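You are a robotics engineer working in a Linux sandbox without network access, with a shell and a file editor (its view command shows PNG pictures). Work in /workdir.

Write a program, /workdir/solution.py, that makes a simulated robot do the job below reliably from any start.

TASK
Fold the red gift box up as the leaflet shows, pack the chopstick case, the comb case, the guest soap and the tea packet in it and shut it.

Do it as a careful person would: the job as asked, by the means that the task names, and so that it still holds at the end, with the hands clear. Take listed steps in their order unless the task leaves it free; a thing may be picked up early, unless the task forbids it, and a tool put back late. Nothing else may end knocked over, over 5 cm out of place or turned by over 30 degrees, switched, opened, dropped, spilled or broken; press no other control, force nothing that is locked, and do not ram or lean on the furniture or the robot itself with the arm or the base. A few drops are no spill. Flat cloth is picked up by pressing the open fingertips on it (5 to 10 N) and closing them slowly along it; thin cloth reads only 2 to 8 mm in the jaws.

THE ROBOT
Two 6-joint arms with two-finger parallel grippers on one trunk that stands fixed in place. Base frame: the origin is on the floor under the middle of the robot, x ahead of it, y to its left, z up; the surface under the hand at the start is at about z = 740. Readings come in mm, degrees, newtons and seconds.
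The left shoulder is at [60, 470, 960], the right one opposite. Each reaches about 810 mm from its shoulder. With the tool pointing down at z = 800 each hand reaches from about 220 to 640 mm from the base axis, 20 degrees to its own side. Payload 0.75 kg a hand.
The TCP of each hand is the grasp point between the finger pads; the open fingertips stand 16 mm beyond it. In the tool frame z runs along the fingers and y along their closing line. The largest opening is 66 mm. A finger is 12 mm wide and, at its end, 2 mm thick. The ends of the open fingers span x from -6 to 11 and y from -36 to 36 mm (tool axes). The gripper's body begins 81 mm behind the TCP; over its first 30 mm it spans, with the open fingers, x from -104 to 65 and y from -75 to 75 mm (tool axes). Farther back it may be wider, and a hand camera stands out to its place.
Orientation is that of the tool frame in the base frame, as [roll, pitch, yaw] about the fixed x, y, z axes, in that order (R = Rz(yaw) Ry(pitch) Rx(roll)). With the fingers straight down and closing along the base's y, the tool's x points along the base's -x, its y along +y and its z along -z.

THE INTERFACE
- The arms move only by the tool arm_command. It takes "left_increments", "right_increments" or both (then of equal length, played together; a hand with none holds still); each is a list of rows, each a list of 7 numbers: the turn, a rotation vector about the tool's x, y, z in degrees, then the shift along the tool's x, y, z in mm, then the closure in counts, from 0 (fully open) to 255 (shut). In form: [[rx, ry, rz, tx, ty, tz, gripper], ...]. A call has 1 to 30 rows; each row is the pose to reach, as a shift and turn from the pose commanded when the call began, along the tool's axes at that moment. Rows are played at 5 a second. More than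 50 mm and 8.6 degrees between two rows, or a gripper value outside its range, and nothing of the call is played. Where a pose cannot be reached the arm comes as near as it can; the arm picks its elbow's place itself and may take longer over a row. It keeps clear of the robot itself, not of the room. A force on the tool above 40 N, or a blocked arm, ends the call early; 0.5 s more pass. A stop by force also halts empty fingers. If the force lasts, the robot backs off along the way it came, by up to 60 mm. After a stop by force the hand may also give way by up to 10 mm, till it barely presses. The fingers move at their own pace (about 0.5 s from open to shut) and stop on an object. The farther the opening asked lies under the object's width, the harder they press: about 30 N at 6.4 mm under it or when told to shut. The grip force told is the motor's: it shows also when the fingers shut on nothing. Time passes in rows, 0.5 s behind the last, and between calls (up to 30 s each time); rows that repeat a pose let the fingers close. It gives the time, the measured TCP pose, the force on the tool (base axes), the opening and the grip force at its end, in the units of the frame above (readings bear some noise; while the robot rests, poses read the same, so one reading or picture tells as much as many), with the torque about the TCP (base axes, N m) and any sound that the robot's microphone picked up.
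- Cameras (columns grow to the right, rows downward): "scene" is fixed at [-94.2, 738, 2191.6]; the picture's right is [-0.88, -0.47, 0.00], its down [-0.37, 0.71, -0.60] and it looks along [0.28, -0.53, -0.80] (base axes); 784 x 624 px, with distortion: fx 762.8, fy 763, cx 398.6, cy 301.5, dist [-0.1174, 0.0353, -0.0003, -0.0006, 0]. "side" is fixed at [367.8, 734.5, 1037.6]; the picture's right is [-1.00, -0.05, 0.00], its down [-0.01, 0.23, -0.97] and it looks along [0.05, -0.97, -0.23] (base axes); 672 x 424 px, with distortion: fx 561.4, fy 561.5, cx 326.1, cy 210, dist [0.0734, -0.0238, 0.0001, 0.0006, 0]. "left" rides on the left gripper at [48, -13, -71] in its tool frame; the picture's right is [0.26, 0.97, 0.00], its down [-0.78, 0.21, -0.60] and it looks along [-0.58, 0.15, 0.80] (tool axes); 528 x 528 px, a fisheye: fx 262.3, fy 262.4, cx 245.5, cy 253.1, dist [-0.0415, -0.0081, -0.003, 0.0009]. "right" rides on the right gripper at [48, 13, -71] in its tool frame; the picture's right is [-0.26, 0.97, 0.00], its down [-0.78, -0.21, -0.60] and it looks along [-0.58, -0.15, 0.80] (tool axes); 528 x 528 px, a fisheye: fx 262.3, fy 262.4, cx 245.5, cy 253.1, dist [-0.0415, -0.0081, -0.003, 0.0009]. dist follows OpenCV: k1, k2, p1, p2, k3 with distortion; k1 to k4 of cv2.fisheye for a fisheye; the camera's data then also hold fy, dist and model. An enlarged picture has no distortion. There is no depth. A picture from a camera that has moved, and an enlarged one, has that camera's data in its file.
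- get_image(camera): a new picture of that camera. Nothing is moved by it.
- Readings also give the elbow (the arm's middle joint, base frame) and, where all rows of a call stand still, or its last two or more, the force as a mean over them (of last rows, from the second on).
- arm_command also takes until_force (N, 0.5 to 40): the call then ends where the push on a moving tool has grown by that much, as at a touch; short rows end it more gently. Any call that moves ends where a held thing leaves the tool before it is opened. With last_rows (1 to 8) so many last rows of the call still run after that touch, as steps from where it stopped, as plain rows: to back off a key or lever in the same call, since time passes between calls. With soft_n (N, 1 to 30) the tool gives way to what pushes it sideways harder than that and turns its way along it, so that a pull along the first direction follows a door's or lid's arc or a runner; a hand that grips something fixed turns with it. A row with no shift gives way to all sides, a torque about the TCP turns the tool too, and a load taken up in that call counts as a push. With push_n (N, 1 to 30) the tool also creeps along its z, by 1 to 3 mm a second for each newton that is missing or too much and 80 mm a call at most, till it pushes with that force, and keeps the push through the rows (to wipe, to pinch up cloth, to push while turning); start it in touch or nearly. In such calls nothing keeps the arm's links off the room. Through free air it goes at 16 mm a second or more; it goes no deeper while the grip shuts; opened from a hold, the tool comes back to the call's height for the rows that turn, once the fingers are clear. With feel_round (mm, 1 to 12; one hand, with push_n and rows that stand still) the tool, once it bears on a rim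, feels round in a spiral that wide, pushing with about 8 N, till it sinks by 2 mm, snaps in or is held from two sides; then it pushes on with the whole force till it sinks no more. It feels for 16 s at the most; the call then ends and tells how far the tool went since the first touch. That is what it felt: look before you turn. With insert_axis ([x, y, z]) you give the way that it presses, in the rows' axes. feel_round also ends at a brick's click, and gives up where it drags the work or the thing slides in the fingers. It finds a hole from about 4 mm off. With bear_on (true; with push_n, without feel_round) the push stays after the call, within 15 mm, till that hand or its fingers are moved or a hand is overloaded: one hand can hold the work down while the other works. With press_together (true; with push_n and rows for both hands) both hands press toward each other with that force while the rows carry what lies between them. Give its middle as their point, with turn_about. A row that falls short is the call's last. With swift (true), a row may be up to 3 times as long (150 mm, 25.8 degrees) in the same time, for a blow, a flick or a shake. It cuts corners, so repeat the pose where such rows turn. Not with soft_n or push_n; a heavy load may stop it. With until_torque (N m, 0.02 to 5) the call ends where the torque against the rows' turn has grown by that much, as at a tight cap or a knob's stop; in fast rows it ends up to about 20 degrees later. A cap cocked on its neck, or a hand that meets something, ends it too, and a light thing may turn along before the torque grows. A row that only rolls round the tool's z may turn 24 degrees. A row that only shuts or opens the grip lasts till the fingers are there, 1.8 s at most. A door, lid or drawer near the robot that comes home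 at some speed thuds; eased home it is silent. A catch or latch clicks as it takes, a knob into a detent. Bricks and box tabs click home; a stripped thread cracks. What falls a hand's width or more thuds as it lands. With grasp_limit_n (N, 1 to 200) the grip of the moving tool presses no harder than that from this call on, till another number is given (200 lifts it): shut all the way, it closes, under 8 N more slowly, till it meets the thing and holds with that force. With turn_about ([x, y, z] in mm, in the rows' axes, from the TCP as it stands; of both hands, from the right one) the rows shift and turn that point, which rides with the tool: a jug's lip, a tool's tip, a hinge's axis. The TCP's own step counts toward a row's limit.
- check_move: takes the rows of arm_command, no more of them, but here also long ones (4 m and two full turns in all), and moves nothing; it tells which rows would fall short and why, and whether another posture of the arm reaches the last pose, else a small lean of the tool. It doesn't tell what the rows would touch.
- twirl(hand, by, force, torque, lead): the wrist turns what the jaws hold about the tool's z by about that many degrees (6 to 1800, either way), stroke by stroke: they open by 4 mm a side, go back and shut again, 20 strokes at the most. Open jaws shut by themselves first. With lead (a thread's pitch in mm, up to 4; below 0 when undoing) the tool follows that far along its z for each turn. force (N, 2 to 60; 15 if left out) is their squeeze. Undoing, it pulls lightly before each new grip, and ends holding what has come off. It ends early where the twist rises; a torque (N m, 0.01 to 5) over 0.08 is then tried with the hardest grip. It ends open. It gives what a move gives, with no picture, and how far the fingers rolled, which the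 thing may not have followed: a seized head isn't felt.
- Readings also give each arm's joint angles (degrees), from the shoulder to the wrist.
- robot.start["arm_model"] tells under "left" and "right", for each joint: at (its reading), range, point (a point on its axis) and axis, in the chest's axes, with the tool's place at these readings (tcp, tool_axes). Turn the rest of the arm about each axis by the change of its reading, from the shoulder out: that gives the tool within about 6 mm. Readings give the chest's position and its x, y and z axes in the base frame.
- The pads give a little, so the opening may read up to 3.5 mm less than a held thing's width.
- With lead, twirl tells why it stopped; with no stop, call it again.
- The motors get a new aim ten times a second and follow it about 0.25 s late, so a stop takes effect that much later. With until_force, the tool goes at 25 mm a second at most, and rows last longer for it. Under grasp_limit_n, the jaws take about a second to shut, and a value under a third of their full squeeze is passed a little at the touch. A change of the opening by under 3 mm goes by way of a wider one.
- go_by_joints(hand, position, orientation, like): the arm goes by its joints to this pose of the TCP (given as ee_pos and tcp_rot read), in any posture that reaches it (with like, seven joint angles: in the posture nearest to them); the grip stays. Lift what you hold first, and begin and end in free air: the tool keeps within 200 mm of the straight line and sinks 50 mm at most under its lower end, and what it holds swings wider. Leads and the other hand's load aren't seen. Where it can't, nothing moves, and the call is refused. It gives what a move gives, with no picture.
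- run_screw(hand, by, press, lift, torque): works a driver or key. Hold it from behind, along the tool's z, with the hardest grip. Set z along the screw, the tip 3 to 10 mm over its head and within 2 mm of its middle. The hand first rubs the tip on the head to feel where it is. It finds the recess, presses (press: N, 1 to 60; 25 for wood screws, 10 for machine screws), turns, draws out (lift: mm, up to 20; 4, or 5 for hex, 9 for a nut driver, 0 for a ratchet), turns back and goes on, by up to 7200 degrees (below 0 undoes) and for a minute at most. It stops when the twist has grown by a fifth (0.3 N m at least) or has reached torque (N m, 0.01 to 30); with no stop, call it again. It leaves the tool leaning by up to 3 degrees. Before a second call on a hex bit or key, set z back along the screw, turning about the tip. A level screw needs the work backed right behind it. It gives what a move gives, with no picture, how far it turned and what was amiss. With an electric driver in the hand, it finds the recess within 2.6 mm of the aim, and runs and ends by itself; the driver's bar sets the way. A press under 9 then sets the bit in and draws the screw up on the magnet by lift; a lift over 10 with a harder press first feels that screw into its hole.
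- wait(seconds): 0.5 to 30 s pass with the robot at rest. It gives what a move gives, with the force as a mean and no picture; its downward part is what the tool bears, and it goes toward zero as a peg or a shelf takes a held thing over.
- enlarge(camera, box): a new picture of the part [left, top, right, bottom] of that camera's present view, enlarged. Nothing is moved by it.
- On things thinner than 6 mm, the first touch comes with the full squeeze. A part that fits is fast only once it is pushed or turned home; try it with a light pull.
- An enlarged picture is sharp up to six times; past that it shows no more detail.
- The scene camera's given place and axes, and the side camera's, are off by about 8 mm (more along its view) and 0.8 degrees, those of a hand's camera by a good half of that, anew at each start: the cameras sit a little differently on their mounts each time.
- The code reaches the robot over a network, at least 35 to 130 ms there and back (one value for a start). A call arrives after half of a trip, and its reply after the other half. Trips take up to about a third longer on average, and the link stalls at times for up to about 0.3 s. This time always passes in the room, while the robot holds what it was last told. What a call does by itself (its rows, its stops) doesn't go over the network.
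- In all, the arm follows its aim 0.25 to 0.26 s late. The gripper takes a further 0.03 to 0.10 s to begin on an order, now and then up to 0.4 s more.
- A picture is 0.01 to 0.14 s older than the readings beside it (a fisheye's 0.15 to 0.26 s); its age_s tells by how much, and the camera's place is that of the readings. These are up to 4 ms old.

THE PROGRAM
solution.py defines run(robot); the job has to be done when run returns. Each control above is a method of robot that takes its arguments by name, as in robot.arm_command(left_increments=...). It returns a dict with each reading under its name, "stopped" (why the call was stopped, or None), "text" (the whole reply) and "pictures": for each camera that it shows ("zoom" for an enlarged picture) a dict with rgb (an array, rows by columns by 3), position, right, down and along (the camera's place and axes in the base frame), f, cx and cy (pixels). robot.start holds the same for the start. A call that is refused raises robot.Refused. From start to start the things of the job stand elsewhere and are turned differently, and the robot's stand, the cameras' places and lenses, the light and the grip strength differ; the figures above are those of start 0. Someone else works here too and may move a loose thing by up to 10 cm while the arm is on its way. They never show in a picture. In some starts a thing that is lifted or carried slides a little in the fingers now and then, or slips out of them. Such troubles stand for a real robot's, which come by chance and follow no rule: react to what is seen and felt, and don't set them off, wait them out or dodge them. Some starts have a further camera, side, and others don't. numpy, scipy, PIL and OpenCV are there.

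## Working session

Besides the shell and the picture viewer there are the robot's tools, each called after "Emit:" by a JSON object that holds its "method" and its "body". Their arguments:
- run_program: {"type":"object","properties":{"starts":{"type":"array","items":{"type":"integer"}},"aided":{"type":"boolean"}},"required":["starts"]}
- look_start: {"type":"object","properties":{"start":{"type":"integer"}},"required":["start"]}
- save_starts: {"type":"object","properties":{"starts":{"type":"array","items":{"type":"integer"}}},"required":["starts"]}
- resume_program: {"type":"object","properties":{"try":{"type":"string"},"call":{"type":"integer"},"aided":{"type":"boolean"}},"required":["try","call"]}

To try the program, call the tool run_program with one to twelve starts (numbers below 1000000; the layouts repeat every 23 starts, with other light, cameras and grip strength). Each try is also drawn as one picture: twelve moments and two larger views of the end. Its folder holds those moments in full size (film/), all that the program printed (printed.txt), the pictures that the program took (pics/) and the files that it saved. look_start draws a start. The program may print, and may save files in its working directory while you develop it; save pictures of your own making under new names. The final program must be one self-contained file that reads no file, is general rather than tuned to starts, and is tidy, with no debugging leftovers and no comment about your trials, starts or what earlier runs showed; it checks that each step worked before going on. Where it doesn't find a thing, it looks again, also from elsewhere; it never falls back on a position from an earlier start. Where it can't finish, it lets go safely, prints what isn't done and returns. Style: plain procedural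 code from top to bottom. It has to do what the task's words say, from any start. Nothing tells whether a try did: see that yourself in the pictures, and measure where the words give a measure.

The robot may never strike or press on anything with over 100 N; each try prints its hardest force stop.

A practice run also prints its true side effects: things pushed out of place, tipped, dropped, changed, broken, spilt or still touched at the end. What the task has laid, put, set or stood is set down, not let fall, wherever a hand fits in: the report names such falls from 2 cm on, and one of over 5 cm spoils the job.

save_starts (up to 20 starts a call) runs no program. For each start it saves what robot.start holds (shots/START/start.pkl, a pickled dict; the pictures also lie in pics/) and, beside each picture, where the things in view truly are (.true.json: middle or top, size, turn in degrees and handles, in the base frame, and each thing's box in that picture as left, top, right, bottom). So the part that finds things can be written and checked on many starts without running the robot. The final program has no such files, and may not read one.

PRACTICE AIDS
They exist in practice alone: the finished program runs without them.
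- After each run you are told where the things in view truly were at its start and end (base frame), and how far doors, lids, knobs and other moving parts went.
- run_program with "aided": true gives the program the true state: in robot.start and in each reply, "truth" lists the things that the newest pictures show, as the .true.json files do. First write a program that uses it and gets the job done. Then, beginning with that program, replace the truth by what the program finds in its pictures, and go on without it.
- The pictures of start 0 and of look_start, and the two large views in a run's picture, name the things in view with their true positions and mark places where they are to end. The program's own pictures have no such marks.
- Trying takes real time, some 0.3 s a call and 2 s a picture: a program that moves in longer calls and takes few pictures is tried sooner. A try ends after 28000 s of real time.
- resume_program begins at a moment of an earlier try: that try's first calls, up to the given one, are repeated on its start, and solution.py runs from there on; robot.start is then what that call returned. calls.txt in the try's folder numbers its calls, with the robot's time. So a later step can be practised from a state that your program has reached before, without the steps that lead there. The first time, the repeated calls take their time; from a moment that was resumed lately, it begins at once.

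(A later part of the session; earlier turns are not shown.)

Emit:
{"method": "run_program", "body": {"starts": [148,150,151,152,153,154,155,156,157,158,159,160], "aided": true}}

```text
start 148: the program ran to its end; ended at 1215 s after 689 calls; force stops 0; side effects: none; picture: runs/071_start148/film.png
truly, at the start (base frame, mm): red gift box middle [369.0, -84.0, 741.0], turned -68.0 degrees; chopstick case middle [326.0, 253.0, 748.0], turned 1.0 degrees; red gift box inside top [372.0, -83.0, 742.0], turned -68.0 degrees; comb case middle [400.0, -446.0, 748.0], turned -134.0 degrees; guest soap middle [592.0, 150.0, 749.0], turned 95.0 degrees; tea packet middle [592.0, -260.0, 749.0], turned 35.0 degrees; red gift box right front ear middle [339.0, -230.0, 741.0], turned to -0.0 degrees (shut 90.0, open 0.0); red gift box right outer wall middle [418.0, -204.0, 741.0], turned to 0.0 degrees (shut 90.0, open 0.0); red gift box right wall top middle [430.0, -233.0, 741.0], turned to 0.0 degrees (shut 90.0, open 0.0); red gift box right inner wall middle [441.0, -261.0, 741.0], turned to 0.0 degrees (shut 90.0, open 0.0); red gift box front wall middle [291.0, -116.0, 741.0], turned to 0.0 degrees (shut 90.0, open 0.0); red gift box right back ear middle [492.0, -167.0, 741.0], turned to 0.0 degrees (shut 90.0, open 0.0); red gift box left outer wall middle [319.0, 35.0, 741.0], turned to 0.0 degrees (shut 90.0, open 0.0); red gift box left wall top middle [308.0, 64.0, 741.0], turned to 0.0 degrees (shut 90.0, open 0.0); red gift box left back ear middle [398.0, 61.0, 741.0], turned to 0.0 degrees (shut 90.0, open 0.0); red gift box left inner wall middle [296.0, 92.0, 741.0], turned to 0.0 degrees (shut 90.0, open 0.0)
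truly, at the end (base frame, mm): red gift box middle [347.0, -23.0, 741.0], turned -90.0 degrees; chopstick case middle [334.0, -23.0, 768.0], turned 90.0 degrees; red gift box inside top [351.0, -23.0, 742.0], turned -90.0 degrees; comb case middle [347.0, -24.0, 750.0], turned -1.0 degrees; guest soap middle [343.0, 28.0, 751.0], turned -180.0 degrees; tea packet middle [344.0, -76.0, 751.0], turned -1.0 degrees; knurled post middle [325.0, 345.0, 780.0], turned 90.0 degrees; knurled post middle [415.0, 345.0, 780.0], turned 90.0 degrees; red gift box left wall top middle [347.0, 75.0, 798.0], turned to 93.8 degrees (shut 90.0, open 0.0); red gift box right wall top middle [346.0, -122.0, 798.0], turned to 90.0 degrees (shut 90.0, open 0.0); offer board middle [542.0, 360.0, 815.0], turned -90.0 degrees; red gift box left outer wall middle [347.0, 78.0, 770.0], turned to 89.5 degrees (shut 90.0, open 0.0); red gift box left lid wing middle [351.0, 70.0, 774.0], turned to 88.1 degrees (shut 90.0, open 0.0); red gift box left back ear middle [380.0, 75.0, 770.0], turned to 89.5 degrees (shut 90.0, open 0.0); red gift box right outer wall middle [346.0, -124.0, 770.0], turned to 89.5 degrees (shut 90.0, open 0.0); red gift box left inner wall middle [347.0, 73.0, 770.0], turned to 86.3 degrees (shut 90.0, open 0.0)
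truly, parts that move: red gift box right front ear turns from 90 (shut) to 0 (open) degrees: -0 at the start, -10.8 to 149.2 on the way, 89.5 at the end; red gift box right outer wall turns from 90 (shut) to 0 (open) degrees: 0 at the start, 0 to 90.3 on the way, 89.5 at the end; red gift box right wall top turns from 90 (shut) to 0 (open) degrees: 0 at the start, 0 to 123.7 on the way, 90 at the end; red gift box right inner wall turns from 90 (shut) to 0 (open) degrees: 0 at the start, 0 to 107.8 on the way, 89.6 at the end; red gift box front wall turns from 90 (shut) to 0 (open) degrees: 0 at the start, 0 to 146 on the way, 85.3 at the end; red gift box right back ear turns from 90 (shut) to 0 (open) degrees: 0 at the start, -1.2 to 147.9 on the way, 89.5 at the end; red gift box left outer wall turns from 90 (shut) to 0 (open) degrees: 0 at the start, -0.2 to 90.6 on the way, 89.5 at the end; red gift box left wall top turns from 90 (shut) to 0 (open) degrees: 0 at the start, -0.7 to 128.9 on the way, 93.8 at the end
DONE 1215 cpu 32

start 150: the program ran to its end; ended at 1248 s after 674 calls; force stops 0; side effects: none; picture: runs/071_start150/film.png
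truly, at the start (base frame, mm): red gift box middle [349.0, -140.0, 741.0], turned -58.0 degrees; chopstick case middle [331.0, 254.0, 748.0], turned -126.0 degrees; red gift box inside top [352.0, -138.0, 742.0], turned -58.0 degrees; comb case middle [529.0, -472.0, 748.0], turned 103.0 degrees; guest soap middle [525.0, 131.0, 749.0], turned 24.0 degrees; tea packet middle [389.0, -413.0, 749.0], turned 62.0 degrees; red gift box right front ear middle [343.0, -288.0, 741.0], turned to -0.0 degrees (shut 90.0, open 0.0); red gift box right outer wall middle [417.0, -250.0, 741.0], turned to 0.0 degrees (shut 90.0, open 0.0); red gift box right wall top middle [433.0, -276.0, 741.0], turned to 0.0 degrees (shut 90.0, open 0.0); red gift box right inner wall middle [449.0, -302.0, 741.0], turned to 0.0 degrees (shut 90.0, open 0.0); red gift box left wall top middle [264.0, -4.0, 741.0], turned to 0.0 degrees (shut 90.0, open 0.0); red gift box left inner wall middle [248.0, 22.0, 741.0], turned to 0.0 degrees (shut 90.0, open 0.0); red gift box left outer wall middle [280.0, -30.0, 741.0], turned to 0.0 degrees (shut 90.0, open 0.0); red gift box left back ear middle [354.0, 9.0, 741.0], turned to 0.0 degrees (shut 90.0, open 0.0); red gift box front wall middle [277.0, -184.0, 741.0], turned to 0.0 degrees (shut 90.0, open 0.0); red gift box left front ear middle [213.0, -79.0, 741.0], turned to -0.0 degrees (shut 90.0, open 0.0)
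truly, at the end (base frame, mm): red gift box middle [342.0, -34.0, 741.0], turned -91.0 degrees; chopstick case middle [327.0, -31.0, 768.0], turned -92.0 degrees; red gift box inside top [346.0, -34.0, 742.0], turned -91.0 degrees; comb case middle [341.0, -34.0, 750.0], turned -1.0 degrees; guest soap middle [340.0, 20.0, 751.0], turned 178.0 degrees; knurled post middle [325.0, 345.0, 780.0], turned 90.0 degrees; knurled post middle [415.0, 345.0, 780.0], turned 90.0 degrees; red gift box right wall top middle [340.0, -133.0, 798.0], turned to 88.9 degrees (shut 90.0, open 0.0); red gift box left wall top middle [344.0, 65.0, 798.0], turned to 92.2 degrees (shut 90.0, open 0.0); red gift box right outer wall middle [340.0, -135.0, 770.0], turned to 89.5 degrees (shut 90.0, open 0.0); red gift box right back ear middle [373.0, -133.0, 770.0], turned to 89.5 degrees (shut 90.0, open 0.0); red gift box right lid wing middle [345.0, -127.0, 774.0], turned to 89.0 degrees (shut 90.0, open 0.0); red gift box left outer wall middle [344.0, 67.0, 770.0], turned to 89.5 degrees (shut 90.0, open 0.0); red gift box left lid wing middle [349.0, 59.0, 774.0], turned to 88.1 degrees (shut 90.0, open 0.0); red gift box right inner wall middle [340.0, -130.0, 770.0], turned to 90.7 degrees (shut 90.0, open 0.0); red gift box left back ear middle [377.0, 64.0, 770.0], turned to 89.5 degrees (shut 90.0, open 0.0)
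truly, parts that move: red gift box right front ear turns from 90 (shut) to 0 (open) degrees: -0 at the start, -6 to 148.7 on the way, 89.5 at the end; red gift box right outer wall turns from 90 (shut) to 0 (open) degrees: 0 at the start, 0 to 90.3 on the way, 89.5 at the end; red gift box right wall top turns from 90 (shut) to 0 (open) degrees: 0 at the start, 0 to 124 on the way, 88.9 at the end; red gift box right inner wall turns from 90 (shut) to 0 (open) degrees: 0 at the start, 0 to 106.1 on the way, 90.7 at the end; red gift box left wall top turns from 90 (shut) to 0 (open) degrees: 0 at the start, -0.8 to 127.1 on the way, 92.2 at the end; red gift box left inner wall turns from 90 (shut) to 0 (open) degrees: 0 at the start, 0 to 107.3 on the way, 87.8 at the end; red gift box left outer wall turns from 90 (shut) to 0 (open) degrees: 0 at the start, -0.1 to 90.9 on the way, 89.5 at the end; red gift box left back ear turns from 90 (shut) to 0 (open) degrees: 0 at the start, -11.6 to 145.3 on the way, 89.5 at the end
DONE 1247 cpu 33

start 151: the program ran to its end; ended at 1230 s after 666 calls; force stops 0; side effects: none; picture: runs/071_start151/film.png
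truly, at the start (base frame, mm): red gift box middle [344.0, -84.0, 741.0], turned -98.0 degrees; chopstick case middle [555.0, 127.0, 748.0], turned -126.0 degrees; red gift box inside top [348.0, -85.0, 742.0], turned -98.0 degrees; comb case middle [496.0, -406.0, 748.0], turned 89.0 degrees; guest soap middle [390.0, 191.0, 749.0], turned -110.0 degrees; tea packet middle [288.0, -428.0, 749.0], turned 141.0 degrees; red gift box right inner wall middle [316.0, -273.0, 741.0], turned to 0.0 degrees (shut 90.0, open 0.0); red gift box right back ear middle [408.0, -218.0, 741.0], turned to 0.0 degrees (shut 90.0, open 0.0); red gift box left outer wall middle [362.0, 44.0, 741.0], turned to 0.0 degrees (shut 90.0, open 0.0); red gift box left wall top middle [366.0, 74.0, 741.0], turned to 0.0 degrees (shut 90.0, open 0.0); red gift box right wall top middle [321.0, -243.0, 741.0], turned to 0.0 degrees (shut 90.0, open 0.0); red gift box left inner wall middle [371.0, 104.0, 741.0], turned to 0.0 degrees (shut 90.0, open 0.0); red gift box left front ear middle [279.0, 49.0, 741.0], turned to -0.0 degrees (shut 90.0, open 0.0); red gift box right outer wall middle [325.0, -213.0, 741.0], turned to 0.0 degrees (shut 90.0, open 0.0); red gift box right lid wing middle [495.0, -221.0, 741.0], turned to 0.0 degrees (shut 90.0, open 0.0); red gift box left back ear middle [443.0, 25.0, 741.0], turned to 0.0 degrees (shut 90.0, open 0.0)
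truly, at the end (base frame, mm): red gift box middle [346.0, -32.0, 741.0], turned -93.0 degrees; chopstick case middle [334.0, -33.0, 768.0], turned -93.0 degrees; red gift box inside top [350.0, -32.0, 742.0], turned -93.0 degrees; comb case middle [347.0, -31.0, 750.0], turned 177.0 degrees; guest soap middle [346.0, 24.0, 751.0], turned -4.0 degrees; tea packet middle [341.0, -83.0, 751.0], turned -4.0 degrees; knurled post middle [325.0, 345.0, 780.0], turned 90.0 degrees; knurled post middle [415.0, 345.0, 780.0], turned 90.0 degrees; red gift box left wall top middle [351.0, 67.0, 798.0], turned to 93.3 degrees (shut 90.0, open 0.0); red gift box right wall top middle [342.0, -130.0, 798.0], turned to 93.8 degrees (shut 90.0, open 0.0); red gift box left outer wall middle [351.0, 69.0, 770.0], turned to 89.5 degrees (shut 90.0, open 0.0); red gift box left lid wing middle [355.0, 61.0, 775.0], turned to 88.2 degrees (shut 90.0, open 0.0); red gift box left inner wall middle [351.0, 64.0, 770.0], turned to 86.7 degrees (shut 90.0, open 0.0); red gift box right outer wall middle [341.0, -133.0, 770.0], turned to 89.5 degrees (shut 90.0, open 0.0); red gift box left front ear middle [318.0, 68.0, 770.0], turned to 89.5 degrees (shut 90.0, open 0.0); red gift box left back ear middle [384.0, 65.0, 769.0], turned to 89.5 degrees (shut 90.0, open 0.0)
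truly, parts that move: red gift box right inner wall turns from 90 (shut) to 0 (open) degrees: 0 at the start, 0 to 91.7 on the way, 85.6 at the end; red gift box right back ear turns from 90 (shut) to 0 (open) degrees: 0 at the start, -1.2 to 143.6 on the way, 89.5 at the end; red gift box left outer wall turns from 90 (shut) to 0 (open) degrees: 0 at the start, -0.1 to 90.6 on the way, 89.5 at the end; red gift box left wall top turns from 90 (shut) to 0 (open) degrees: 0 at the start, -0.6 to 127.4 on the way, 93.3 at the end; red gift box right wall top turns from 90 (shut) to 0 (open) degrees: 0 at the start, 0 to 123.7 on the way, 93.8 at the end; red gift box left inner wall turns from 90 (shut) to 0 (open) degrees: 0 at the start, 0 to 105.2 on the way, 86.7 at the end; red gift box left front ear turns from 90 (shut) to 0 (open) degrees: -0 at the start, -10.3 to 147.9 on the way, 89.5 at the end; red gift box right outer wall turns from 90 (shut) to 0 (open) degrees: 0 at the start, 0 to 90.3 on the way, 89.5 at the end
DONE 1230 cpu 32

start 152: the program ran to its end; ended at 1263 s after 663 calls; force stops 0; side effects: none; picture: runs/071_start152/film.png
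truly, at the start (base frame, mm): red gift box middle [356.0, -157.0, 741.0], turned -120.0 degrees; chopstick case middle [342.0, 232.0, 748.0], turned 162.0 degrees; red gift box inside top [360.0, -159.0, 742.0], turned -120.0 degrees; comb case middle [288.0, -518.0, 748.0], turned 76.0 degrees; guest soap middle [573.0, 113.0, 749.0], turned -30.0 degrees; tea packet middle [578.0, -415.0, 749.0], turned 36.0 degrees; red gift box right back ear middle [367.0, -305.0, 741.0], turned to 0.0 degrees (shut 90.0, open 0.0); red gift box right lid wing middle [447.0, -340.0, 741.0], turned to 0.0 degrees (shut 90.0, open 0.0); red gift box right wall top middle [276.0, -296.0, 741.0], turned to 0.0 degrees (shut 90.0, open 0.0); red gift box right inner wall middle [261.0, -322.0, 741.0], turned to 0.0 degrees (shut 90.0, open 0.0); red gift box right outer wall middle [292.0, -269.0, 741.0], turned to 0.0 degrees (shut 90.0, open 0.0); red gift box back wall middle [430.0, -199.0, 741.0], turned to -0.0 degrees (shut 90.0, open 0.0); red gift box lid middle [502.0, -240.0, 741.0], turned to -0.0 degrees (shut 90.0, open 0.0); red gift box right front ear middle [223.0, -222.0, 741.0], turned to -0.0 degrees (shut 90.0, open 0.0); red gift box tuck flap middle [572.0, -280.0, 741.0], turned to -0.0 degrees (shut 90.0, open 0.0); red gift box left front ear middle [346.0, -9.0, 741.0], turned to -0.0 degrees (shut 90.0, open 0.0)
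truly, at the end (base frame, mm): red gift box middle [341.0, -24.0, 741.0], turned -90.0 degrees; chopstick case middle [332.0, -37.0, 768.0], turned 87.0 degrees; red gift box inside top [345.0, -24.0, 742.0], turned -90.0 degrees; comb case middle [340.0, -24.0, 750.0], turned 179.0 degrees; guest soap middle [339.0, 34.0, 751.0], turned -1.0 degrees; tea packet middle [341.0, -77.0, 751.0], turned 1.0 degrees; knurled post middle [325.0, 345.0, 780.0], turned 90.0 degrees; knurled post middle [415.0, 345.0, 780.0], turned 90.0 degrees; red gift box left wall top middle [342.0, 74.0, 798.0], turned to 91.8 degrees (shut 90.0, open 0.0); red gift box right wall top middle [341.0, -123.0, 798.0], turned to 89.6 degrees (shut 90.0, open 0.0); red gift box left outer wall middle [342.0, 77.0, 770.0], turned to 89.5 degrees (shut 90.0, open 0.0); red gift box left lid wing middle [347.0, 69.0, 774.0], turned to 88.1 degrees (shut 90.0, open 0.0); red gift box left back ear middle [376.0, 74.0, 770.0], turned to 89.5 degrees (shut 90.0, open 0.0); red gift box right outer wall middle [341.0, -125.0, 770.0], turned to 89.5 degrees (shut 90.0, open 0.0); red gift box left inner wall middle [342.0, 72.0, 770.0], turned to 88.2 degrees (shut 90.0, open 0.0); red gift box right lid wing middle [345.0, -117.0, 774.0], turned to 88.6 degrees (shut 90.0, open 0.0)
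truly, parts that move: red gift box right back ear turns from 90 (shut) to 0 (open) degrees: 0 at the start, -1.2 to 138.8 on the way, 89.5 at the end; red gift box right lid wing turns from 90 (shut) to 0 (open) degrees: 0 at the start, 0 to 148.3 on the way, 88.6 at the end; red gift box right wall top turns from 90 (shut) to 0 (open) degrees: 0 at the start, 0 to 126.5 on the way, 89.6 at the end; red gift box right inner wall turns from 90 (shut) to 0 (open) degrees: 0 at the start, 0 to 106.4 on the way, 90.1 at the end; red gift box right outer wall turns from 90 (shut) to 0 (open) degrees: 0 at the start, -0.1 to 90.4 on the way, 89.5 at the end; red gift box back wall turns from 90 (shut) to 0 (open) degrees: -0 at the start, -0.8 to 85.6 on the way, 85.5 at the end; red gift box lid turns from 90 (shut) to 0 (open) degrees: -0 at the start, -2.5 to 96.6 on the way, 96.6 at the end; red gift box right front ear turns from 90 (shut) to 0 (open) degrees: -0 at the start, -7.2 to 148.9 on the way, 89.5 at the end
DONE 1262 cpu 33

start 153: the program ran to its end; ended at 1218 s after 681 calls; force stops 0; side effects: none; picture: runs/071_start153/film.png
truly, at the start (base frame, mm): red gift box middle [353.0, -89.0, 741.0], turned -117.0 degrees; chopstick case middle [365.0, 226.0, 748.0], turned -161.0 degrees; red gift box inside top [357.0, -91.0, 742.0], turned -117.0 degrees; comb case middle [396.0, -340.0, 748.0], turned -140.0 degrees; guest soap middle [584.0, 107.0, 749.0], turned -59.0 degrees; tea packet middle [587.0, -325.0, 749.0], turned -44.0 degrees; red gift box right back ear middle [372.0, -236.0, 741.0], turned to 0.0 degrees (shut 90.0, open 0.0); red gift box right inner wall middle [267.0, -259.0, 741.0], turned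 to 0.0 degrees (shut 90.0, open 0.0); red gift box right wall top middle [281.0, -232.0, 741.0], turned to 0.0 degrees (shut 90.0, open 0.0); red gift box right outer wall middle [295.0, -204.0, 741.0], turned to 0.0 degrees (shut 90.0, open 0.0); red gift box right lid wing middle [453.0, -267.0, 741.0], turned to 0.0 degrees (shut 90.0, open 0.0); red gift box left front ear middle [334.0, 58.0, 741.0], turned to -0.0 degrees (shut 90.0, open 0.0); red gift box front wall middle [278.0, -51.0, 741.0], turned to 0.0 degrees (shut 90.0, open 0.0); red gift box right front ear middle [224.0, -161.0, 741.0], turned to -0.0 degrees (shut 90.0, open 0.0); red gift box back wall middle [429.0, -127.0, 741.0], turned to -0.0 degrees (shut 90.0, open 0.0); red gift box left outer wall middle [411.0, 27.0, 741.0], turned to 0.0 degrees (shut 90.0, open 0.0)
truly, at the end (base frame, mm): red gift box middle [346.0, -30.0, 741.0], turned -90.0 degrees; chopstick case middle [335.0, -31.0, 768.0], turned -90.0 degrees; red gift box inside top [350.0, -30.0, 742.0], turned -90.0 degrees; comb case middle [347.0, -30.0, 750.0], turned -1.0 degrees; guest soap middle [343.0, 23.0, 751.0], turned 0.0 degrees; tea packet middle [344.0, -83.0, 751.0], turned 0.0 degrees; knurled post middle [325.0, 345.0, 780.0], turned 90.0 degrees; knurled post middle [415.0, 345.0, 780.0], turned 90.0 degrees; red gift box right wall top middle [346.0, -129.0, 798.0], turned to 89.6 degrees (shut 90.0, open 0.0); red gift box left wall top middle [347.0, 69.0, 798.0], turned to 93.8 degrees (shut 90.0, open 0.0); red gift box right outer wall middle [346.0, -131.0, 770.0], turned to 89.5 degrees (shut 90.0, open 0.0); red gift box left outer wall middle [347.0, 71.0, 770.0], turned to 89.5 degrees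 (shut 90.0, open 0.0); red gift box right lid wing middle [350.0, -123.0, 774.0], turned to 88.5 degrees (shut 90.0, open 0.0); red gift box left lid wing middle [351.0, 63.0, 774.0], turned to 88.1 degrees (shut 90.0, open 0.0); red gift box right back ear middle [379.0, -129.0, 770.0], turned to 89.5 degrees (shut 90.0, open 0.0); offer board middle [542.0, 360.0, 815.0], turned -90.0 degrees
truly, parts that move: red gift box right back ear turns from 90 (shut) to 0 (open) degrees: 0 at the start, -1.2 to 142.6 on the way, 89.5 at the end; red gift box right inner wall turns from 90 (shut) to 0 (open) degrees: 0 at the start, 0 to 105.3 on the way, 90.1 at the end; red gift box right wall top turns from 90 (shut) to 0 (open) degrees: 0 at the start, 0 to 124.9 on the way, 89.6 at the end; red gift box right outer wall turns from 90 (shut) to 0 (open) degrees: 0 at the start, 0 to 90.4 on the way, 89.5 at the end; red gift box right lid wing turns from 90 (shut) to 0 (open) degrees: 0 at the start, 0 to 146.8 on the way, 88.5 at the end; red gift box left front ear turns from 90 (shut) to 0 (open) degrees: -0 at the start, -6.6 to 149.6 on the way, 89.5 at the end; red gift box front wall turns from 90 (shut) to 0 (open) degrees: 0 at the start, 0 to 143.9 on the way, 85.5 at the end; red gift box right front ear turns from 90 (shut) to 0 (open) degrees: -0 at the start, -6.7 to 151.2 on the way, 89.5 at the end
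DONE 1218 cpu 32

start 154: the program ran to its end; ended at 1241 s after 697 calls; force stops 0; side effects: none; picture: runs/071_start154/film.png
truly, at the start (base frame, mm): red gift box middle [351.0, -118.0, 741.0], turned -98.0 degrees; chopstick case middle [579.0, 137.0, 748.0], turned -126.0 degrees; red gift box inside top [355.0, -119.0, 742.0], turned -98.0 degrees; comb case middle [437.0, -411.0, 748.0], turned 9.0 degrees; guest soap middle [293.0, 176.0, 749.0], turned 155.0 degrees; tea packet middle [473.0, -508.0, 749.0], turned 62.0 degrees; red gift box right inner wall middle [323.0, -307.0, 741.0], turned to 0.0 degrees (shut 90.0, open 0.0); red gift box left front ear middle [287.0, 16.0, 741.0], turned to -0.0 degrees (shut 90.0, open 0.0); red gift box right wall top middle [327.0, -277.0, 741.0], turned to 0.0 degrees (shut 90.0, open 0.0); red gift box right back ear middle [415.0, -252.0, 741.0], turned to 0.0 degrees (shut 90.0, open 0.0); red gift box left outer wall middle [370.0, 10.0, 741.0], turned to 0.0 degrees (shut 90.0, open 0.0); red gift box left wall top middle [374.0, 40.0, 741.0], turned to 0.0 degrees (shut 90.0, open 0.0); red gift box right outer wall middle [332.0, -246.0, 741.0], turned to 0.0 degrees (shut 90.0, open 0.0); red gift box left inner wall middle [379.0, 70.0, 741.0], turned to 0.0 degrees (shut 90.0, open 0.0); red gift box front wall middle [268.0, -106.0, 741.0], turned to 0.0 degrees (shut 90.0, open 0.0); red gift box right lid wing middle [502.0, -256.0, 741.0], turned to 0.0 degrees (shut 90.0, open 0.0)
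truly, at the end (base frame, mm): red gift box middle [336.0, -33.0, 741.0], turned -91.0 degrees; chopstick case middle [324.0, -29.0, 768.0], turned -91.0 degrees; red gift box inside top [340.0, -33.0, 742.0], turned -91.0 degrees; comb case middle [338.0, -28.0, 750.0], turned 179.0 degrees; guest soap middle [337.0, 28.0, 751.0], turned 179.0 degrees; tea packet middle [332.0, -85.0, 751.0], turned -1.0 degrees; knurled post middle [325.0, 345.0, 780.0], turned 90.0 degrees; knurled post middle [415.0, 345.0, 780.0], turned 90.0 degrees; red gift box left wall top middle [337.0, 66.0, 798.0], turned to 90.7 degrees (shut 90.0, open 0.0); red gift box right wall top middle [334.0, -132.0, 798.0], turned to 92.8 degrees (shut 90.0, open 0.0); red gift box left outer wall middle [337.0, 68.0, 770.0], turned to 89.5 degrees (shut 90.0, open 0.0); red gift box left lid wing middle [342.0, 60.0, 774.0], turned to 88.1 degrees (shut 90.0, open 0.0); red gift box left back ear middle [371.0, 65.0, 770.0], turned to 89.5 degrees (shut 90.0, open 0.0); red gift box left inner wall middle [337.0, 63.0, 770.0], turned to 89.4 degrees (shut 90.0, open 0.0); red gift box right outer wall middle [334.0, -134.0, 770.0], turned to 89.5 degrees (shut 90.0, open 0.0); red gift box right back ear middle [368.0, -132.0, 770.0], turned to 89.5 degrees (shut 90.0, open 0.0)
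truly, parts that move: red gift box right inner wall turns from 90 (shut) to 0 (open) degrees: 0 at the start, 0 to 90.1 on the way, 86.8 at the end; red gift box left front ear turns from 90 (shut) to 0 (open) degrees: -0 at the start, -9.6 to 148.8 on the way, 89.5 at the end; red gift box right wall top turns from 90 (shut) to 0 (open) degrees: 0 at the start, 0 to 127.7 on the way, 92.8 at the end; red gift box right back ear turns from 90 (shut) to 0 (open) degrees: 0 at the start, -1.2 to 145.2 on the way, 89.5 at the end; red gift box left outer wall turns from 90 (shut) to 0 (open) degrees: 0 at the start, -0.1 to 90.5 on the way, 89.5 at the end; red gift box left wall top turns from 90 (shut) to 0 (open) degrees: 0 at the start, -0.7 to 127.6 on the way, 90.7 at the end; red gift box right outer wall turns from 90 (shut) to 0 (open) degrees: 0 at the start, 0 to 90.4 on the way, 89.5 at the end; red gift box left inner wall turns from 90 (shut) to 0 (open) degrees: 0 at the start, 0 to 107 on the way, 89.4 at the end
DONE 1241 cpu 34

start 155: the program ran to its end; ended at 1239 s after 662 calls; force stops 0; side effects: none; picture: runs/071_start155/film.png
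truly, at the start (base frame, mm): red gift box middle [377.0, -44.0, 741.0], turned -111.0 degrees; chopstick case middle [419.0, 248.0, 748.0], turned -123.0 degrees; red gift box inside top [381.0, -45.0, 742.0], turned -111.0 degrees; comb case middle [341.0, -398.0, 748.0], turned -85.0 degrees; guest soap middle [535.0, 134.0, 749.0], turned -54.0 degrees; tea packet middle [544.0, -312.0, 749.0], turned 7.0 degrees; red gift box left front ear middle [344.0, 101.0, 741.0], turned to -0.0 degrees (shut 90.0, open 0.0); red gift box right lid wing middle [495.0, -211.0, 741.0], turned to 0.0 degrees (shut 90.0, open 0.0); red gift box right back ear middle [410.0, -188.0, 741.0], turned to 0.0 degrees (shut 90.0, open 0.0); red gift box left outer wall middle [424.0, 77.0, 741.0], turned to 0.0 degrees (shut 90.0, open 0.0); red gift box front wall middle [299.0, -14.0, 741.0], turned to 0.0 degrees (shut 90.0, open 0.0); red gift box left wall top middle [435.0, 106.0, 741.0], turned to 0.0 degrees (shut 90.0, open 0.0); red gift box right inner wall middle [309.0, -222.0, 741.0], turned to 0.0 degrees (shut 90.0, open 0.0); red gift box left inner wall middle [446.0, 134.0, 741.0], turned to 0.0 degrees (shut 90.0, open 0.0); red gift box right wall top middle [320.0, -193.0, 741.0], turned to 0.0 degrees (shut 90.0, open 0.0); red gift box right outer wall middle [331.0, -165.0, 741.0], turned to 0.0 degrees (shut 90.0, open 0.0)
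truly, at the end (base frame, mm): red gift box middle [337.0, -39.0, 741.0], turned -91.0 degrees; chopstick case middle [324.0, -39.0, 768.0], turned 88.0 degrees; red gift box inside top [341.0, -39.0, 742.0], turned -91.0 degrees; comb case middle [338.0, -34.0, 750.0], turned -2.0 degrees; guest soap middle [339.0, 25.0, 751.0], turned -2.0 degrees; tea packet middle [334.0, -91.0, 751.0], turned 179.0 degrees; knurled post middle [325.0, 345.0, 780.0], turned 90.0 degrees; knurled post middle [415.0, 345.0, 780.0], turned 90.0 degrees; red gift box left wall top middle [339.0, 60.0, 798.0], turned to 91.3 degrees (shut 90.0, open 0.0); red gift box right wall top middle [335.0, -138.0, 798.0], turned to 91.4 degrees (shut 90.0, open 0.0); red gift box left outer wall middle [340.0, 62.0, 770.0], turned to 89.5 degrees (shut 90.0, open 0.0); red gift box right outer wall middle [335.0, -140.0, 770.0], turned to 89.5 degrees (shut 90.0, open 0.0); red gift box left lid wing middle [344.0, 54.0, 774.0], turned to 88.1 degrees (shut 90.0, open 0.0); red gift box right back ear middle [368.0, -138.0, 770.0], turned to 89.5 degrees (shut 90.0, open 0.0); red gift box right lid wing middle [339.0, -132.0, 774.0], turned to 88.6 degrees (shut 90.0, open 0.0); red gift box left back ear middle [373.0, 59.0, 770.0], turned to 89.5 degrees (shut 90.0, open 0.0)
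truly, parts that move: red gift box left front ear turns from 90 (shut) to 0 (open) degrees: -0 at the start, -11 to 146.6 on the way, 89.5 at the end; red gift box right lid wing turns from 90 (shut) to 0 (open) degrees: 0 at the start, 0 to 147.2 on the way, 88.6 at the end; red gift box right back ear turns from 90 (shut) to 0 (open) degrees: 0 at the start, -1.2 to 145.1 on the way, 89.5 at the end; red gift box left outer wall turns from 90 (shut) to 0 (open) degrees: 0 at the start, -0.1 to 90.6 on the way, 89.5 at the end; red gift box front wall turns from 90 (shut) to 0 (open) degrees: 0 at the start, 0 to 146 on the way, 85.6 at the end; red gift box left wall top turns from 90 (shut) to 0 (open) degrees: 0 at the start, -0.9 to 128.4 on the way, 91.3 at the end; red gift box right inner wall turns from 90 (shut) to 0 (open) degrees: 0 at the start, 0 to 90.4 on the way, 88.2 at the end; red gift box left inner wall turns from 90 (shut) to 0 (open) degrees: 0 at the start, 0 to 106.7 on the way, 88.7 at the end
DONE 1238 cpu 33

start 156: the program ran to its end; ended at 1205 s after 684 calls; force stops 0; side effects: none; picture: runs/071_start156/film.png
truly, at the start (base frame, mm): red gift box middle [355.0, -90.0, 741.0], turned -119.0 degrees; chopstick case middle [388.0, 246.0, 748.0], turned 0.0 degrees; red gift box inside top [359.0, -92.0, 742.0], turned -119.0 degrees; comb case middle [558.0, -391.0, 748.0], turned 171.0 degrees; guest soap middle [577.0, 145.0, 749.0], turned -137.0 degrees; tea packet middle [335.0, -456.0, 749.0], turned -17.0 degrees; red gift box right lid wing middle [448.0, -272.0, 741.0], turned to 0.0 degrees (shut 90.0, open 0.0); red gift box left front ear middle [343.0, 58.0, 741.0], turned to -0.0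 degrees (shut 90.0, open 0.0); red gift box right back ear middle [368.0, -238.0, 741.0], turned to 0.0 degrees (shut 90.0, open 0.0); red gift box left outer wall middle [418.0, 23.0, 741.0], turned to 0.0 degrees (shut 90.0, open 0.0); red gift box left wall top middle [433.0, 50.0, 741.0], turned to 0.0 degrees (shut 90.0, open 0.0); red gift box left inner wall middle [448.0, 77.0, 741.0], turned to 0.0 degrees (shut 90.0, open 0.0); red gift box front wall middle [282.0, -49.0, 741.0], turned to 0.0 degrees (shut 90.0, open 0.0); red gift box right inner wall middle [263.0, -257.0, 741.0], turned to 0.0 degrees (shut 90.0, open 0.0); red gift box right wall top middle [277.0, -230.0, 741.0], turned to 0.0 degrees (shut 90.0, open 0.0); red gift box right outer wall middle [292.0, -203.0, 741.0], turned to 0.0 degrees (shut 90.0, open 0.0)
truly, at the end (base frame, mm): red gift box middle [346.0, -33.0, 741.0], turned -90.0 degrees; chopstick case middle [334.0, -35.0, 768.0], turned -90.0 degrees; red gift box inside top [350.0, -33.0, 742.0], turned -90.0 degrees; comb case middle [346.0, -31.0, 750.0], turned 1.0 degrees; guest soap middle [338.0, 28.0, 751.0], turned 2.0 degrees; tea packet middle [347.0, -88.0, 751.0], turned 0.0 degrees; knurled post middle [325.0, 345.0, 780.0], turned 90.0 degrees; knurled post middle [415.0, 345.0, 780.0], turned 90.0 degrees; red gift box left wall top middle [346.0, 66.0, 798.0], turned to 91.8 degrees (shut 90.0, open 0.0); red gift box right wall top middle [346.0, -131.0, 798.0], turned to 90.6 degrees (shut 90.0, open 0.0); red gift box left outer wall middle [346.0, 68.0, 770.0], turned to 89.5 degrees (shut 90.0, open 0.0); red gift box left lid wing middle [350.0, 61.0, 774.0], turned to 88.1 degrees (shut 90.0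, open 0.0); red gift box right outer wall middle [346.0, -134.0, 770.0], turned to 89.5 degrees (shut 90.0, open 0.0); red gift box left back ear middle [379.0, 66.0, 770.0], turned to 89.5 degrees (shut 90.0, open 0.0); red gift box right lid wing middle [351.0, -126.0, 774.0], turned to 88.5 degrees (shut 90.0, open 0.0); red gift box left inner wall middle [346.0, 64.0, 770.0], turned to 88.3 degrees (shut 90.0, open 0.0)
truly, parts that move: red gift box right lid wing turns from 90 (shut) to 0 (open) degrees: 0 at the start, 0 to 147.2 on the way, 88.5 at the end; red gift box left front ear turns from 90 (shut) to 0 (open) degrees: -0 at the start, -11.2 to 147.9 on the way, 89.5 at the end; red gift box right back ear turns from 90 (shut) to 0 (open) degrees: 0 at the start, -1.2 to 145.1 on the way, 89.5 at the end; red gift box left outer wall turns from 90 (shut) to 0 (open) degrees: 0 at the start, -0.1 to 90.4 on the way, 89.5 at the end; red gift box left wall top turns from 90 (shut) to 0 (open) degrees: 0 at the start, -1.4 to 127.2 on the way, 91.8 at the end; red gift box left inner wall turns from 90 (shut) to 0 (open) degrees: 0 at the start, 0 to 105.2 on the way, 88.3 at the end; red gift box front wall turns from 90 (shut) to 0 (open) degrees: 0 at the start, 0 to 146.2 on the way, 86 at the end; red gift box right inner wall turns from 90 (shut) to 0 (open) degrees: 0 at the start, 0 to 106 on the way, 89.1 at the end
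DONE 1205 cpu 32

start 157: the program ran to its end; ended at 1220 s after 676 calls; force stops 0; side effects: none; picture: runs/071_start157/film.png
truly, at the start (base frame, mm): red gift box middle [340.0, -159.0, 741.0], turned -112.0 degrees; chopstick case middle [463.0, 164.0, 748.0], turned -68.0 degrees; red gift box inside top [344.0, -161.0, 742.0], turned -112.0 degrees; comb case middle [558.0, -307.0, 750.0], turned 17.0 degrees; guest soap middle [601.0, 106.0, 749.0], turned 36.0 degrees; tea packet middle [585.0, -427.0, 749.0], turned -54.0 degrees; red gift box left inner wall middle [410.0, 18.0, 741.0], turned to -0.0 degrees (shut 90.0, open 0.0); red gift box left front ear middle [308.0, -15.0, 741.0], turned to -0.0 degrees (shut 90.0, open 0.0); red gift box left wall top middle [399.0, -10.0, 741.0], turned to -0.0 degrees (shut 90.0, open 0.0); red gift box left outer wall middle [388.0, -39.0, 741.0], turned to -0.0 degrees (shut 90.0, open 0.0); red gift box right back ear middle [372.0, -304.0, 741.0], turned to 0.0 degrees (shut 90.0, open 0.0); red gift box left back ear middle [462.0, -76.0, 741.0], turned to 0.0 degrees (shut 90.0, open 0.0); red gift box right lid wing middle [456.0, -328.0, 741.0], turned to 0.0 degrees (shut 90.0, open 0.0); red gift box right wall top middle [281.0, -309.0, 741.0], turned to -0.0 degrees (shut 90.0, open 0.0); red gift box right outer wall middle [292.0, -280.0, 741.0], turned to 0.0 degrees (shut 90.0, open 0.0); red gift box right inner wall middle [270.0, -337.0, 741.0], turned to -0.0 degrees (shut 90.0, open 0.0)
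truly, at the end (base frame, mm): red gift box middle [331.0, -29.0, 741.0], turned -90.0 degrees; chopstick case middle [320.0, -28.0, 768.0], turned -91.0 degrees; red gift box inside top [335.0, -29.0, 742.0], turned -90.0 degrees; comb case middle [333.0, -29.0, 750.0], turned -180.0 degrees; guest soap middle [328.0, 26.0, 751.0], turned -1.0 degrees; tea packet middle [327.0, -82.0, 751.0], turned 1.0 degrees; knurled post middle [325.0, 345.0, 780.0], turned 90.0 degrees; knurled post middle [415.0, 345.0, 780.0], turned 90.0 degrees; red gift box left wall top middle [332.0, 70.0, 798.0], turned to 91.6 degrees (shut 90.0, open 0.0); red gift box right wall top middle [331.0, -128.0, 798.0], turned to 89.2 degrees (shut 90.0, open 0.0); red gift box left outer wall middle [332.0, 72.0, 770.0], turned to 89.5 degrees (shut 90.0, open 0.0); red gift box left lid wing middle [336.0, 63.0, 774.0], turned to 90.0 degrees (shut 90.0, open 0.0); red gift box right outer wall middle [331.0, -130.0, 770.0], turned to 89.5 degrees (shut 90.0, open 0.0); red gift box left back ear middle [365.0, 69.0, 770.0], turned to 89.5 degrees (shut 90.0, open 0.0); red gift box left inner wall middle [332.0, 67.0, 770.0], turned to 88.4 degrees (shut 90.0, open 0.0); red gift box right back ear middle [364.0, -128.0, 770.0], turned to 89.5 degrees (shut 90.0, open 0.0)
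truly, parts that move: red gift box left inner wall turns from 90 (shut) to 0 (open) degrees: -0 at the start, -0 to 106.2 on the way, 88.4 at the end; red gift box left front ear turns from 90 (shut) to 0 (open) degrees: -0 at the start, -10.8 to 147.7 on the way, 89.5 at the end; red gift box left wall top turns from 90 (shut) to 0 (open) degrees: -0 at the start, -0.7 to 129.7 on the way, 91.6 at the end; red gift box left outer wall turns from 90 (shut) to 0 (open) degrees: -0 at the start, -0.2 to 90.7 on the way, 89.5 at the end; red gift box right back ear turns from 90 (shut) to 0 (open) degrees: 0 at the start, -1.2 to 142.7 on the way, 89.5 at the end; red gift box left back ear turns from 90 (shut) to 0 (open) degrees: 0 at the start, -9.4 to 149.8 on the way, 89.5 at the end; red gift box right lid wing turns from 90 (shut) to 0 (open) degrees: 0 at the start, 0 to 150.7 on the way, 89.7 at the end; red gift box right wall top turns from 90 (shut) to 0 (open) degrees: -0 at the start, -0 to 121.9 on the way, 89.2 at the end
DONE 1220 cpu 32

start 158: the program ran to its end; ended at 1243 s after 707 calls; force stops 0; side effects: none; picture: runs/071_start158/film.png
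truly, at the start (base frame, mm): red gift box middle [368.0, -181.0, 741.0], turned -103.0 degrees; chopstick case middle [363.0, 216.0, 748.0], turned 136.0 degrees; red gift box inside top [372.0, -182.0, 742.0], turned -103.0 degrees; comb case middle [435.0, -442.0, 748.0], turned -139.0 degrees; guest soap middle [604.0, 91.0, 749.0], turned -6.0 degrees; tea packet middle [589.0, -301.0, 751.0], turned -154.0 degrees; red gift box left inner wall middle [412.0, 4.0, 741.0], turned to -0.0 degrees (shut 90.0, open 0.0); red gift box left wall top middle [405.0, -25.0, 741.0], turned to -0.0 degrees (shut 90.0, open 0.0); red gift box left front ear middle [316.0, -42.0, 741.0], turned to -0.0 degrees (shut 90.0, open 0.0); red gift box left outer wall middle [398.0, -55.0, 741.0], turned to -0.0 degrees (shut 90.0, open 0.0); red gift box left back ear middle [477.0, -81.0, 741.0], turned to 0.0 degrees (shut 90.0, open 0.0); red gift box front wall middle [286.0, -161.0, 741.0], turned to 0.0 degrees (shut 90.0, open 0.0); red gift box back wall middle [450.0, -201.0, 741.0], turned to -0.0 degrees (shut 90.0, open 0.0); red gift box right inner wall middle [323.0, -366.0, 741.0], turned to -0.0 degrees (shut 90.0, open 0.0); red gift box right wall top middle [331.0, -337.0, 741.0], turned to -0.0 degrees (shut 90.0, open 0.0); red gift box left lid wing middle [559.0, -110.0, 741.0], turned to 0.0 degrees (shut 90.0, open 0.0)
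truly, at the end (base frame, mm): red gift box middle [335.0, -31.0, 741.0], turned -89.0 degrees; chopstick case middle [324.0, -28.0, 768.0], turned -90.0 degrees; comb case middle [337.0, -34.0, 750.0], turned 0.0 degrees; guest soap middle [331.0, 22.0, 751.0], turned 0.0 degrees; tea packet middle [334.0, -86.0, 751.0], turned -179.0 degrees; knurled post middle [325.0, 345.0, 780.0], turned 90.0 degrees; knurled post middle [415.0, 345.0, 780.0], turned 90.0 degrees; red gift box right wall top middle [336.0, -129.0, 798.0], turned to 90.5 degrees (shut 90.0, open 0.0); red gift box left wall top middle [333.0, 68.0, 798.0], turned to 95.0 degrees (shut 90.0, open 0.0); red gift box right outer wall middle [336.0, -132.0, 770.0], turned to 89.5 degrees (shut 90.0, open 0.0); red gift box right lid wing middle [341.0, -124.0, 774.0], turned to 88.5 degrees (shut 90.0, open 0.0); red gift box left outer wall middle [333.0, 70.0, 770.0], turned to 89.5 degrees (shut 90.0, open 0.0); red gift box right inner wall middle [336.0, -127.0, 770.0], turned to 89.2 degrees (shut 90.0, open 0.0); red gift box left lid wing middle [338.0, 62.0, 774.0], turned to 89.2 degrees (shut 90.0, open 0.0); red gift box left back ear middle [366.0, 68.0, 770.0], turned to 89.5 degrees (shut 90.0, open 0.0); red gift box right front ear middle [302.0, -130.0, 770.0], turned to 89.5 degrees (shut 90.0, open 0.0)
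truly, parts that move: red gift box left inner wall turns from 90 (shut) to 0 (open) degrees: -0 at the start, -0 to 98.3 on the way, 84.9 at the end; red gift box left wall top turns from 90 (shut) to 0 (open) degrees: -0 at the start, -0.9 to 128.8 on the way, 95 at the end; red gift box left front ear turns from 90 (shut) to 0 (open) degrees: -0 at the start, -9.2 to 147.1 on the way, 89.5 at the end; red gift box left outer wall turns from 90 (shut) to 0 (open) degrees: -0 at the start, -0.1 to 90.8 on the way, 89.5 at the end; red gift box left back ear turns from 90 (shut) to 0 (open) degrees: 0 at the start, -12.1 to 147.5 on the way, 89.5 at the end; red gift box front wall turns from 90 (shut) to 0 (open) degrees: 0 at the start, 0 to 145.2 on the way, 85.1 at the end; red gift box back wall turns from 90 (shut) to 0 (open) degrees: -0 at the start, -0.8 to 85.7 on the way, 85.7 at the end; red gift box right inner wall turns from 90 (shut) to 0 (open) degrees: -0 at the start, -0 to 107.1 on the way, 89.2 at the end
DONE 1243 cpu 34

start 159: the program ran to its end; ended at 1229 s after 659 calls; force stops 0; side effects: none; picture: runs/071_start159/film.png
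truly, at the start (base frame, mm): red gift box middle [362.0, -182.0, 741.0], turned -57.0 degrees; chopstick case middle [386.0, 152.0, 748.0], turned 177.0 degrees; red gift box inside top [366.0, -180.0, 742.0], turned -57.0 degrees; comb case middle [308.0, -419.0, 748.0], turned -32.0 degrees; guest soap middle [333.0, 262.0, 749.0], turned -5.0 degrees; tea packet middle [590.0, -396.0, 749.0], turned 65.0 degrees; red gift box left inner wall middle [257.0, -23.0, 741.0], turned to 0.0 degrees (shut 90.0, open 0.0); red gift box left wall top middle [274.0, -49.0, 741.0], turned to 0.0 degrees (shut 90.0, open 0.0); red gift box left outer wall middle [291.0, -74.0, 741.0], turned to 0.0 degrees (shut 90.0, open 0.0); red gift box left back ear middle [364.0, -34.0, 741.0], turned to 0.0 degrees (shut 90.0, open 0.0); red gift box left front ear middle [225.0, -126.0, 741.0], turned to -0.0 degrees (shut 90.0, open 0.0); red gift box left lid wing middle [441.0, 6.0, 741.0], turned to 0.0 degrees (shut 90.0, open 0.0); red gift box back wall middle [433.0, -136.0, 741.0], turned to -0.0 degrees (shut 90.0, open 0.0); red gift box right inner wall middle [467.0, -342.0, 741.0], turned to 0.0 degrees (shut 90.0, open 0.0); red gift box right wall top middle [451.0, -316.0, 741.0], turned to 0.0 degrees (shut 90.0, open 0.0); red gift box right outer wall middle [434.0, -291.0, 741.0], turned to 0.0 degrees (shut 90.0, open 0.0)
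truly, at the end (base frame, mm): red gift box middle [337.0, -37.0, 741.0], turned -91.0 degrees; chopstick case middle [325.0, -35.0, 768.0], turned -91.0 degrees; red gift box inside top [341.0, -37.0, 742.0], turned -91.0 degrees; comb case middle [341.0, -32.0, 750.0], turned -2.0 degrees; guest soap middle [336.0, 21.0, 751.0], turned 179.0 degrees; tea packet middle [338.0, -90.0, 751.0], turned 0.0 degrees; knurled post middle [325.0, 345.0, 780.0], turned 90.0 degrees; knurled post middle [415.0, 345.0, 780.0], turned 90.0 degrees; red gift box right wall top middle [336.0, -136.0, 798.0], turned to 91.2 degrees (shut 90.0, open 0.0); red gift box left wall top middle [339.0, 62.0, 798.0], turned to 90.9 degrees (shut 90.0, open 0.0); red gift box right outer wall middle [335.0, -138.0, 770.0], turned to 89.5 degrees (shut 90.0, open 0.0); red gift box right lid wing middle [340.0, -130.0, 774.0], turned to 88.6 degrees (shut 90.0, open 0.0); red gift box right back ear middle [369.0, -136.0, 770.0], turned to 89.5 degrees (shut 90.0, open 0.0); red gift box left outer wall middle [339.0, 64.0, 770.0], turned to 89.5 degrees (shut 90.0, open 0.0); red gift box left lid wing middle [344.0, 56.0, 774.0], turned to 89.4 degrees (shut 90.0, open 0.0); red gift box right inner wall middle [336.0, -133.0, 770.0], turned to 88.4 degrees (shut 90.0, open 0.0)
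truly, parts that move: red gift box left inner wall turns from 90 (shut) to 0 (open) degrees: 0 at the start, 0 to 104.4 on the way, 89 at the end; red gift box left wall top turns from 90 (shut) to 0 (open) degrees: 0 at the start, -1.3 to 125.3 on the way, 90.9 at the end; red gift box left outer wall turns from 90 (shut) to 0 (open) degrees: 0 at the start, -0.1 to 90.7 on the way, 89.5 at the end; red gift box left back ear turns from 90 (shut) to 0 (open) degrees: 0 at the start, -11.8 to 150.2 on the way, 89.5 at the end; red gift box left front ear turns from 90 (shut) to 0 (open) degrees: -0 at the start, -7.6 to 144.3 on the way, 89.5 at the end; red gift box left lid wing turns from 90 (shut) to 0 (open) degrees: 0 at the start, -10.9 to 150.4 on the way, 89.4 at the end; red gift box back wall turns from 90 (shut) to 0 (open) degrees: -0 at the start, -0.7 to 85.8 on the way, 85.8 at the end; red gift box right inner wall turns from 90 (shut) to 0 (open) degrees: 0 at the start, 0 to 104.7 on the way, 88.4 at the end
DONE 1228 cpu 31

start 160: the program ran to its end; ended at 1309 s after 715 calls; force stops 0; side effects: none; picture: runs/071_start160/film.png
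truly, at the start (base frame, mm): red gift box middle [370.0, -95.0, 741.0], turned -59.0 degrees; chopstick case middle [339.0, 177.0, 748.0], turned 7.0 degrees; red gift box inside top [374.0, -93.0, 742.0], turned -59.0 degrees; comb case middle [590.0, -310.0, 748.0], turned -53.0 degrees; guest soap middle [450.0, 260.0, 749.0], turned -89.0 degrees; tea packet middle [350.0, -512.0, 749.0], turned 3.0 degrees; red gift box left back ear middle [378.0, 53.0, 741.0], turned to 0.0 degrees (shut 90.0, open 0.0); red gift box left outer wall middle [303.0, 16.0, 741.0], turned to 0.0 degrees (shut 90.0, open 0.0); red gift box left wall top middle [287.0, 42.0, 741.0], turned to 0.0 degrees (shut 90.0, open 0.0); red gift box left inner wall middle [272.0, 68.0, 741.0], turned to 0.0 degrees (shut 90.0, open 0.0); red gift box left lid wing middle [457.0, 90.0, 741.0], turned to 0.0 degrees (shut 90.0, open 0.0); red gift box left front ear middle [236.0, -33.0, 741.0], turned to -0.0 degrees (shut 90.0, open 0.0); red gift box back wall middle [443.0, -51.0, 741.0], turned to -0.0 degrees (shut 90.0, open 0.0); red gift box right front ear middle [363.0, -243.0, 741.0], turned to -0.0 degrees (shut 90.0, open 0.0); red gift box lid middle [514.0, -8.0, 741.0], turned to -0.0 degrees (shut 90.0, open 0.0); red gift box right outer wall middle [437.0, -206.0, 741.0], turned to 0.0 degrees (shut 90.0, open 0.0)
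truly, at the end (base frame, mm): red gift box middle [345.0, -31.0, 741.0], turned -92.0 degrees; chopstick case middle [329.0, -31.0, 768.0], turned 88.0 degrees; red gift box inside top [349.0, -31.0, 742.0], turned -92.0 degrees; comb case middle [349.0, -24.0, 750.0], turned -2.0 degrees; guest soap middle [348.0, 31.0, 751.0], turned 176.0 degrees; tea packet middle [339.0, -83.0, 751.0], turned -2.0 degrees; knurled post middle [325.0, 345.0, 780.0], turned 90.0 degrees; knurled post middle [415.0, 345.0, 780.0], turned 90.0 degrees; red gift box left wall top middle [349.0, 68.0, 798.0], turned to 91.7 degrees (shut 90.0, open 0.0); red gift box right wall top middle [341.0, -129.0, 798.0], turned to 91.5 degrees (shut 90.0, open 0.0); red gift box left outer wall middle [349.0, 70.0, 770.0], turned to 89.5 degrees (shut 90.0, open 0.0); red gift box left lid wing middle [352.0, 62.0, 775.0], turned to 88.1 degrees (shut 90.0, open 0.0); red gift box right outer wall middle [341.0, -132.0, 770.0], turned to 89.5 degrees (shut 90.0, open 0.0); red gift box right back ear middle [374.0, -130.0, 769.0], turned to 89.5 degrees (shut 90.0, open 0.0); red gift box left inner wall middle [348.0, 66.0, 770.0], turned to 88.3 degrees (shut 90.0, open 0.0); red gift box right lid wing middle [345.0, -124.0, 775.0], turned to 88.6 degrees (shut 90.0, open 0.0)
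truly, parts that move: red gift box left back ear turns from 90 (shut) to 0 (open) degrees: 0 at the start, -11.6 to 152.9 on the way, 89.5 at the end; red gift box left outer wall turns from 90 (shut) to 0 (open) degrees: 0 at the start, -0.2 to 90.8 on the way, 89.5 at the end; red gift box left wall top turns from 90 (shut) to 0 (open) degrees: 0 at the start, -0.6 to 131 on the way, 91.7 at the end; red gift box left inner wall turns from 90 (shut) to 0 (open) degrees: 0 at the start, 0 to 107 on the way, 88.3 at the end; red gift box left lid wing turns from 90 (shut) to 0 (open) degrees: 0 at the start, -13.5 to 147.7 on the way, 88.1 at the end; red gift box left front ear turns from 90 (shut) to 0 (open) degrees: -0 at the start, -11.1 to 147.3 on the way, 89.5 at the end; red gift box back wall turns from 90 (shut) to 0 (open) degrees: -0 at the start, -0.7 to 86.6 on the way, 86.6 at the end; red gift box right front ear turns from 90 (shut) to 0 (open) degrees: -0 at the start, -11.1 to 145.4 on the way, 89.5 at the end
DONE 1308 cpu 36
```

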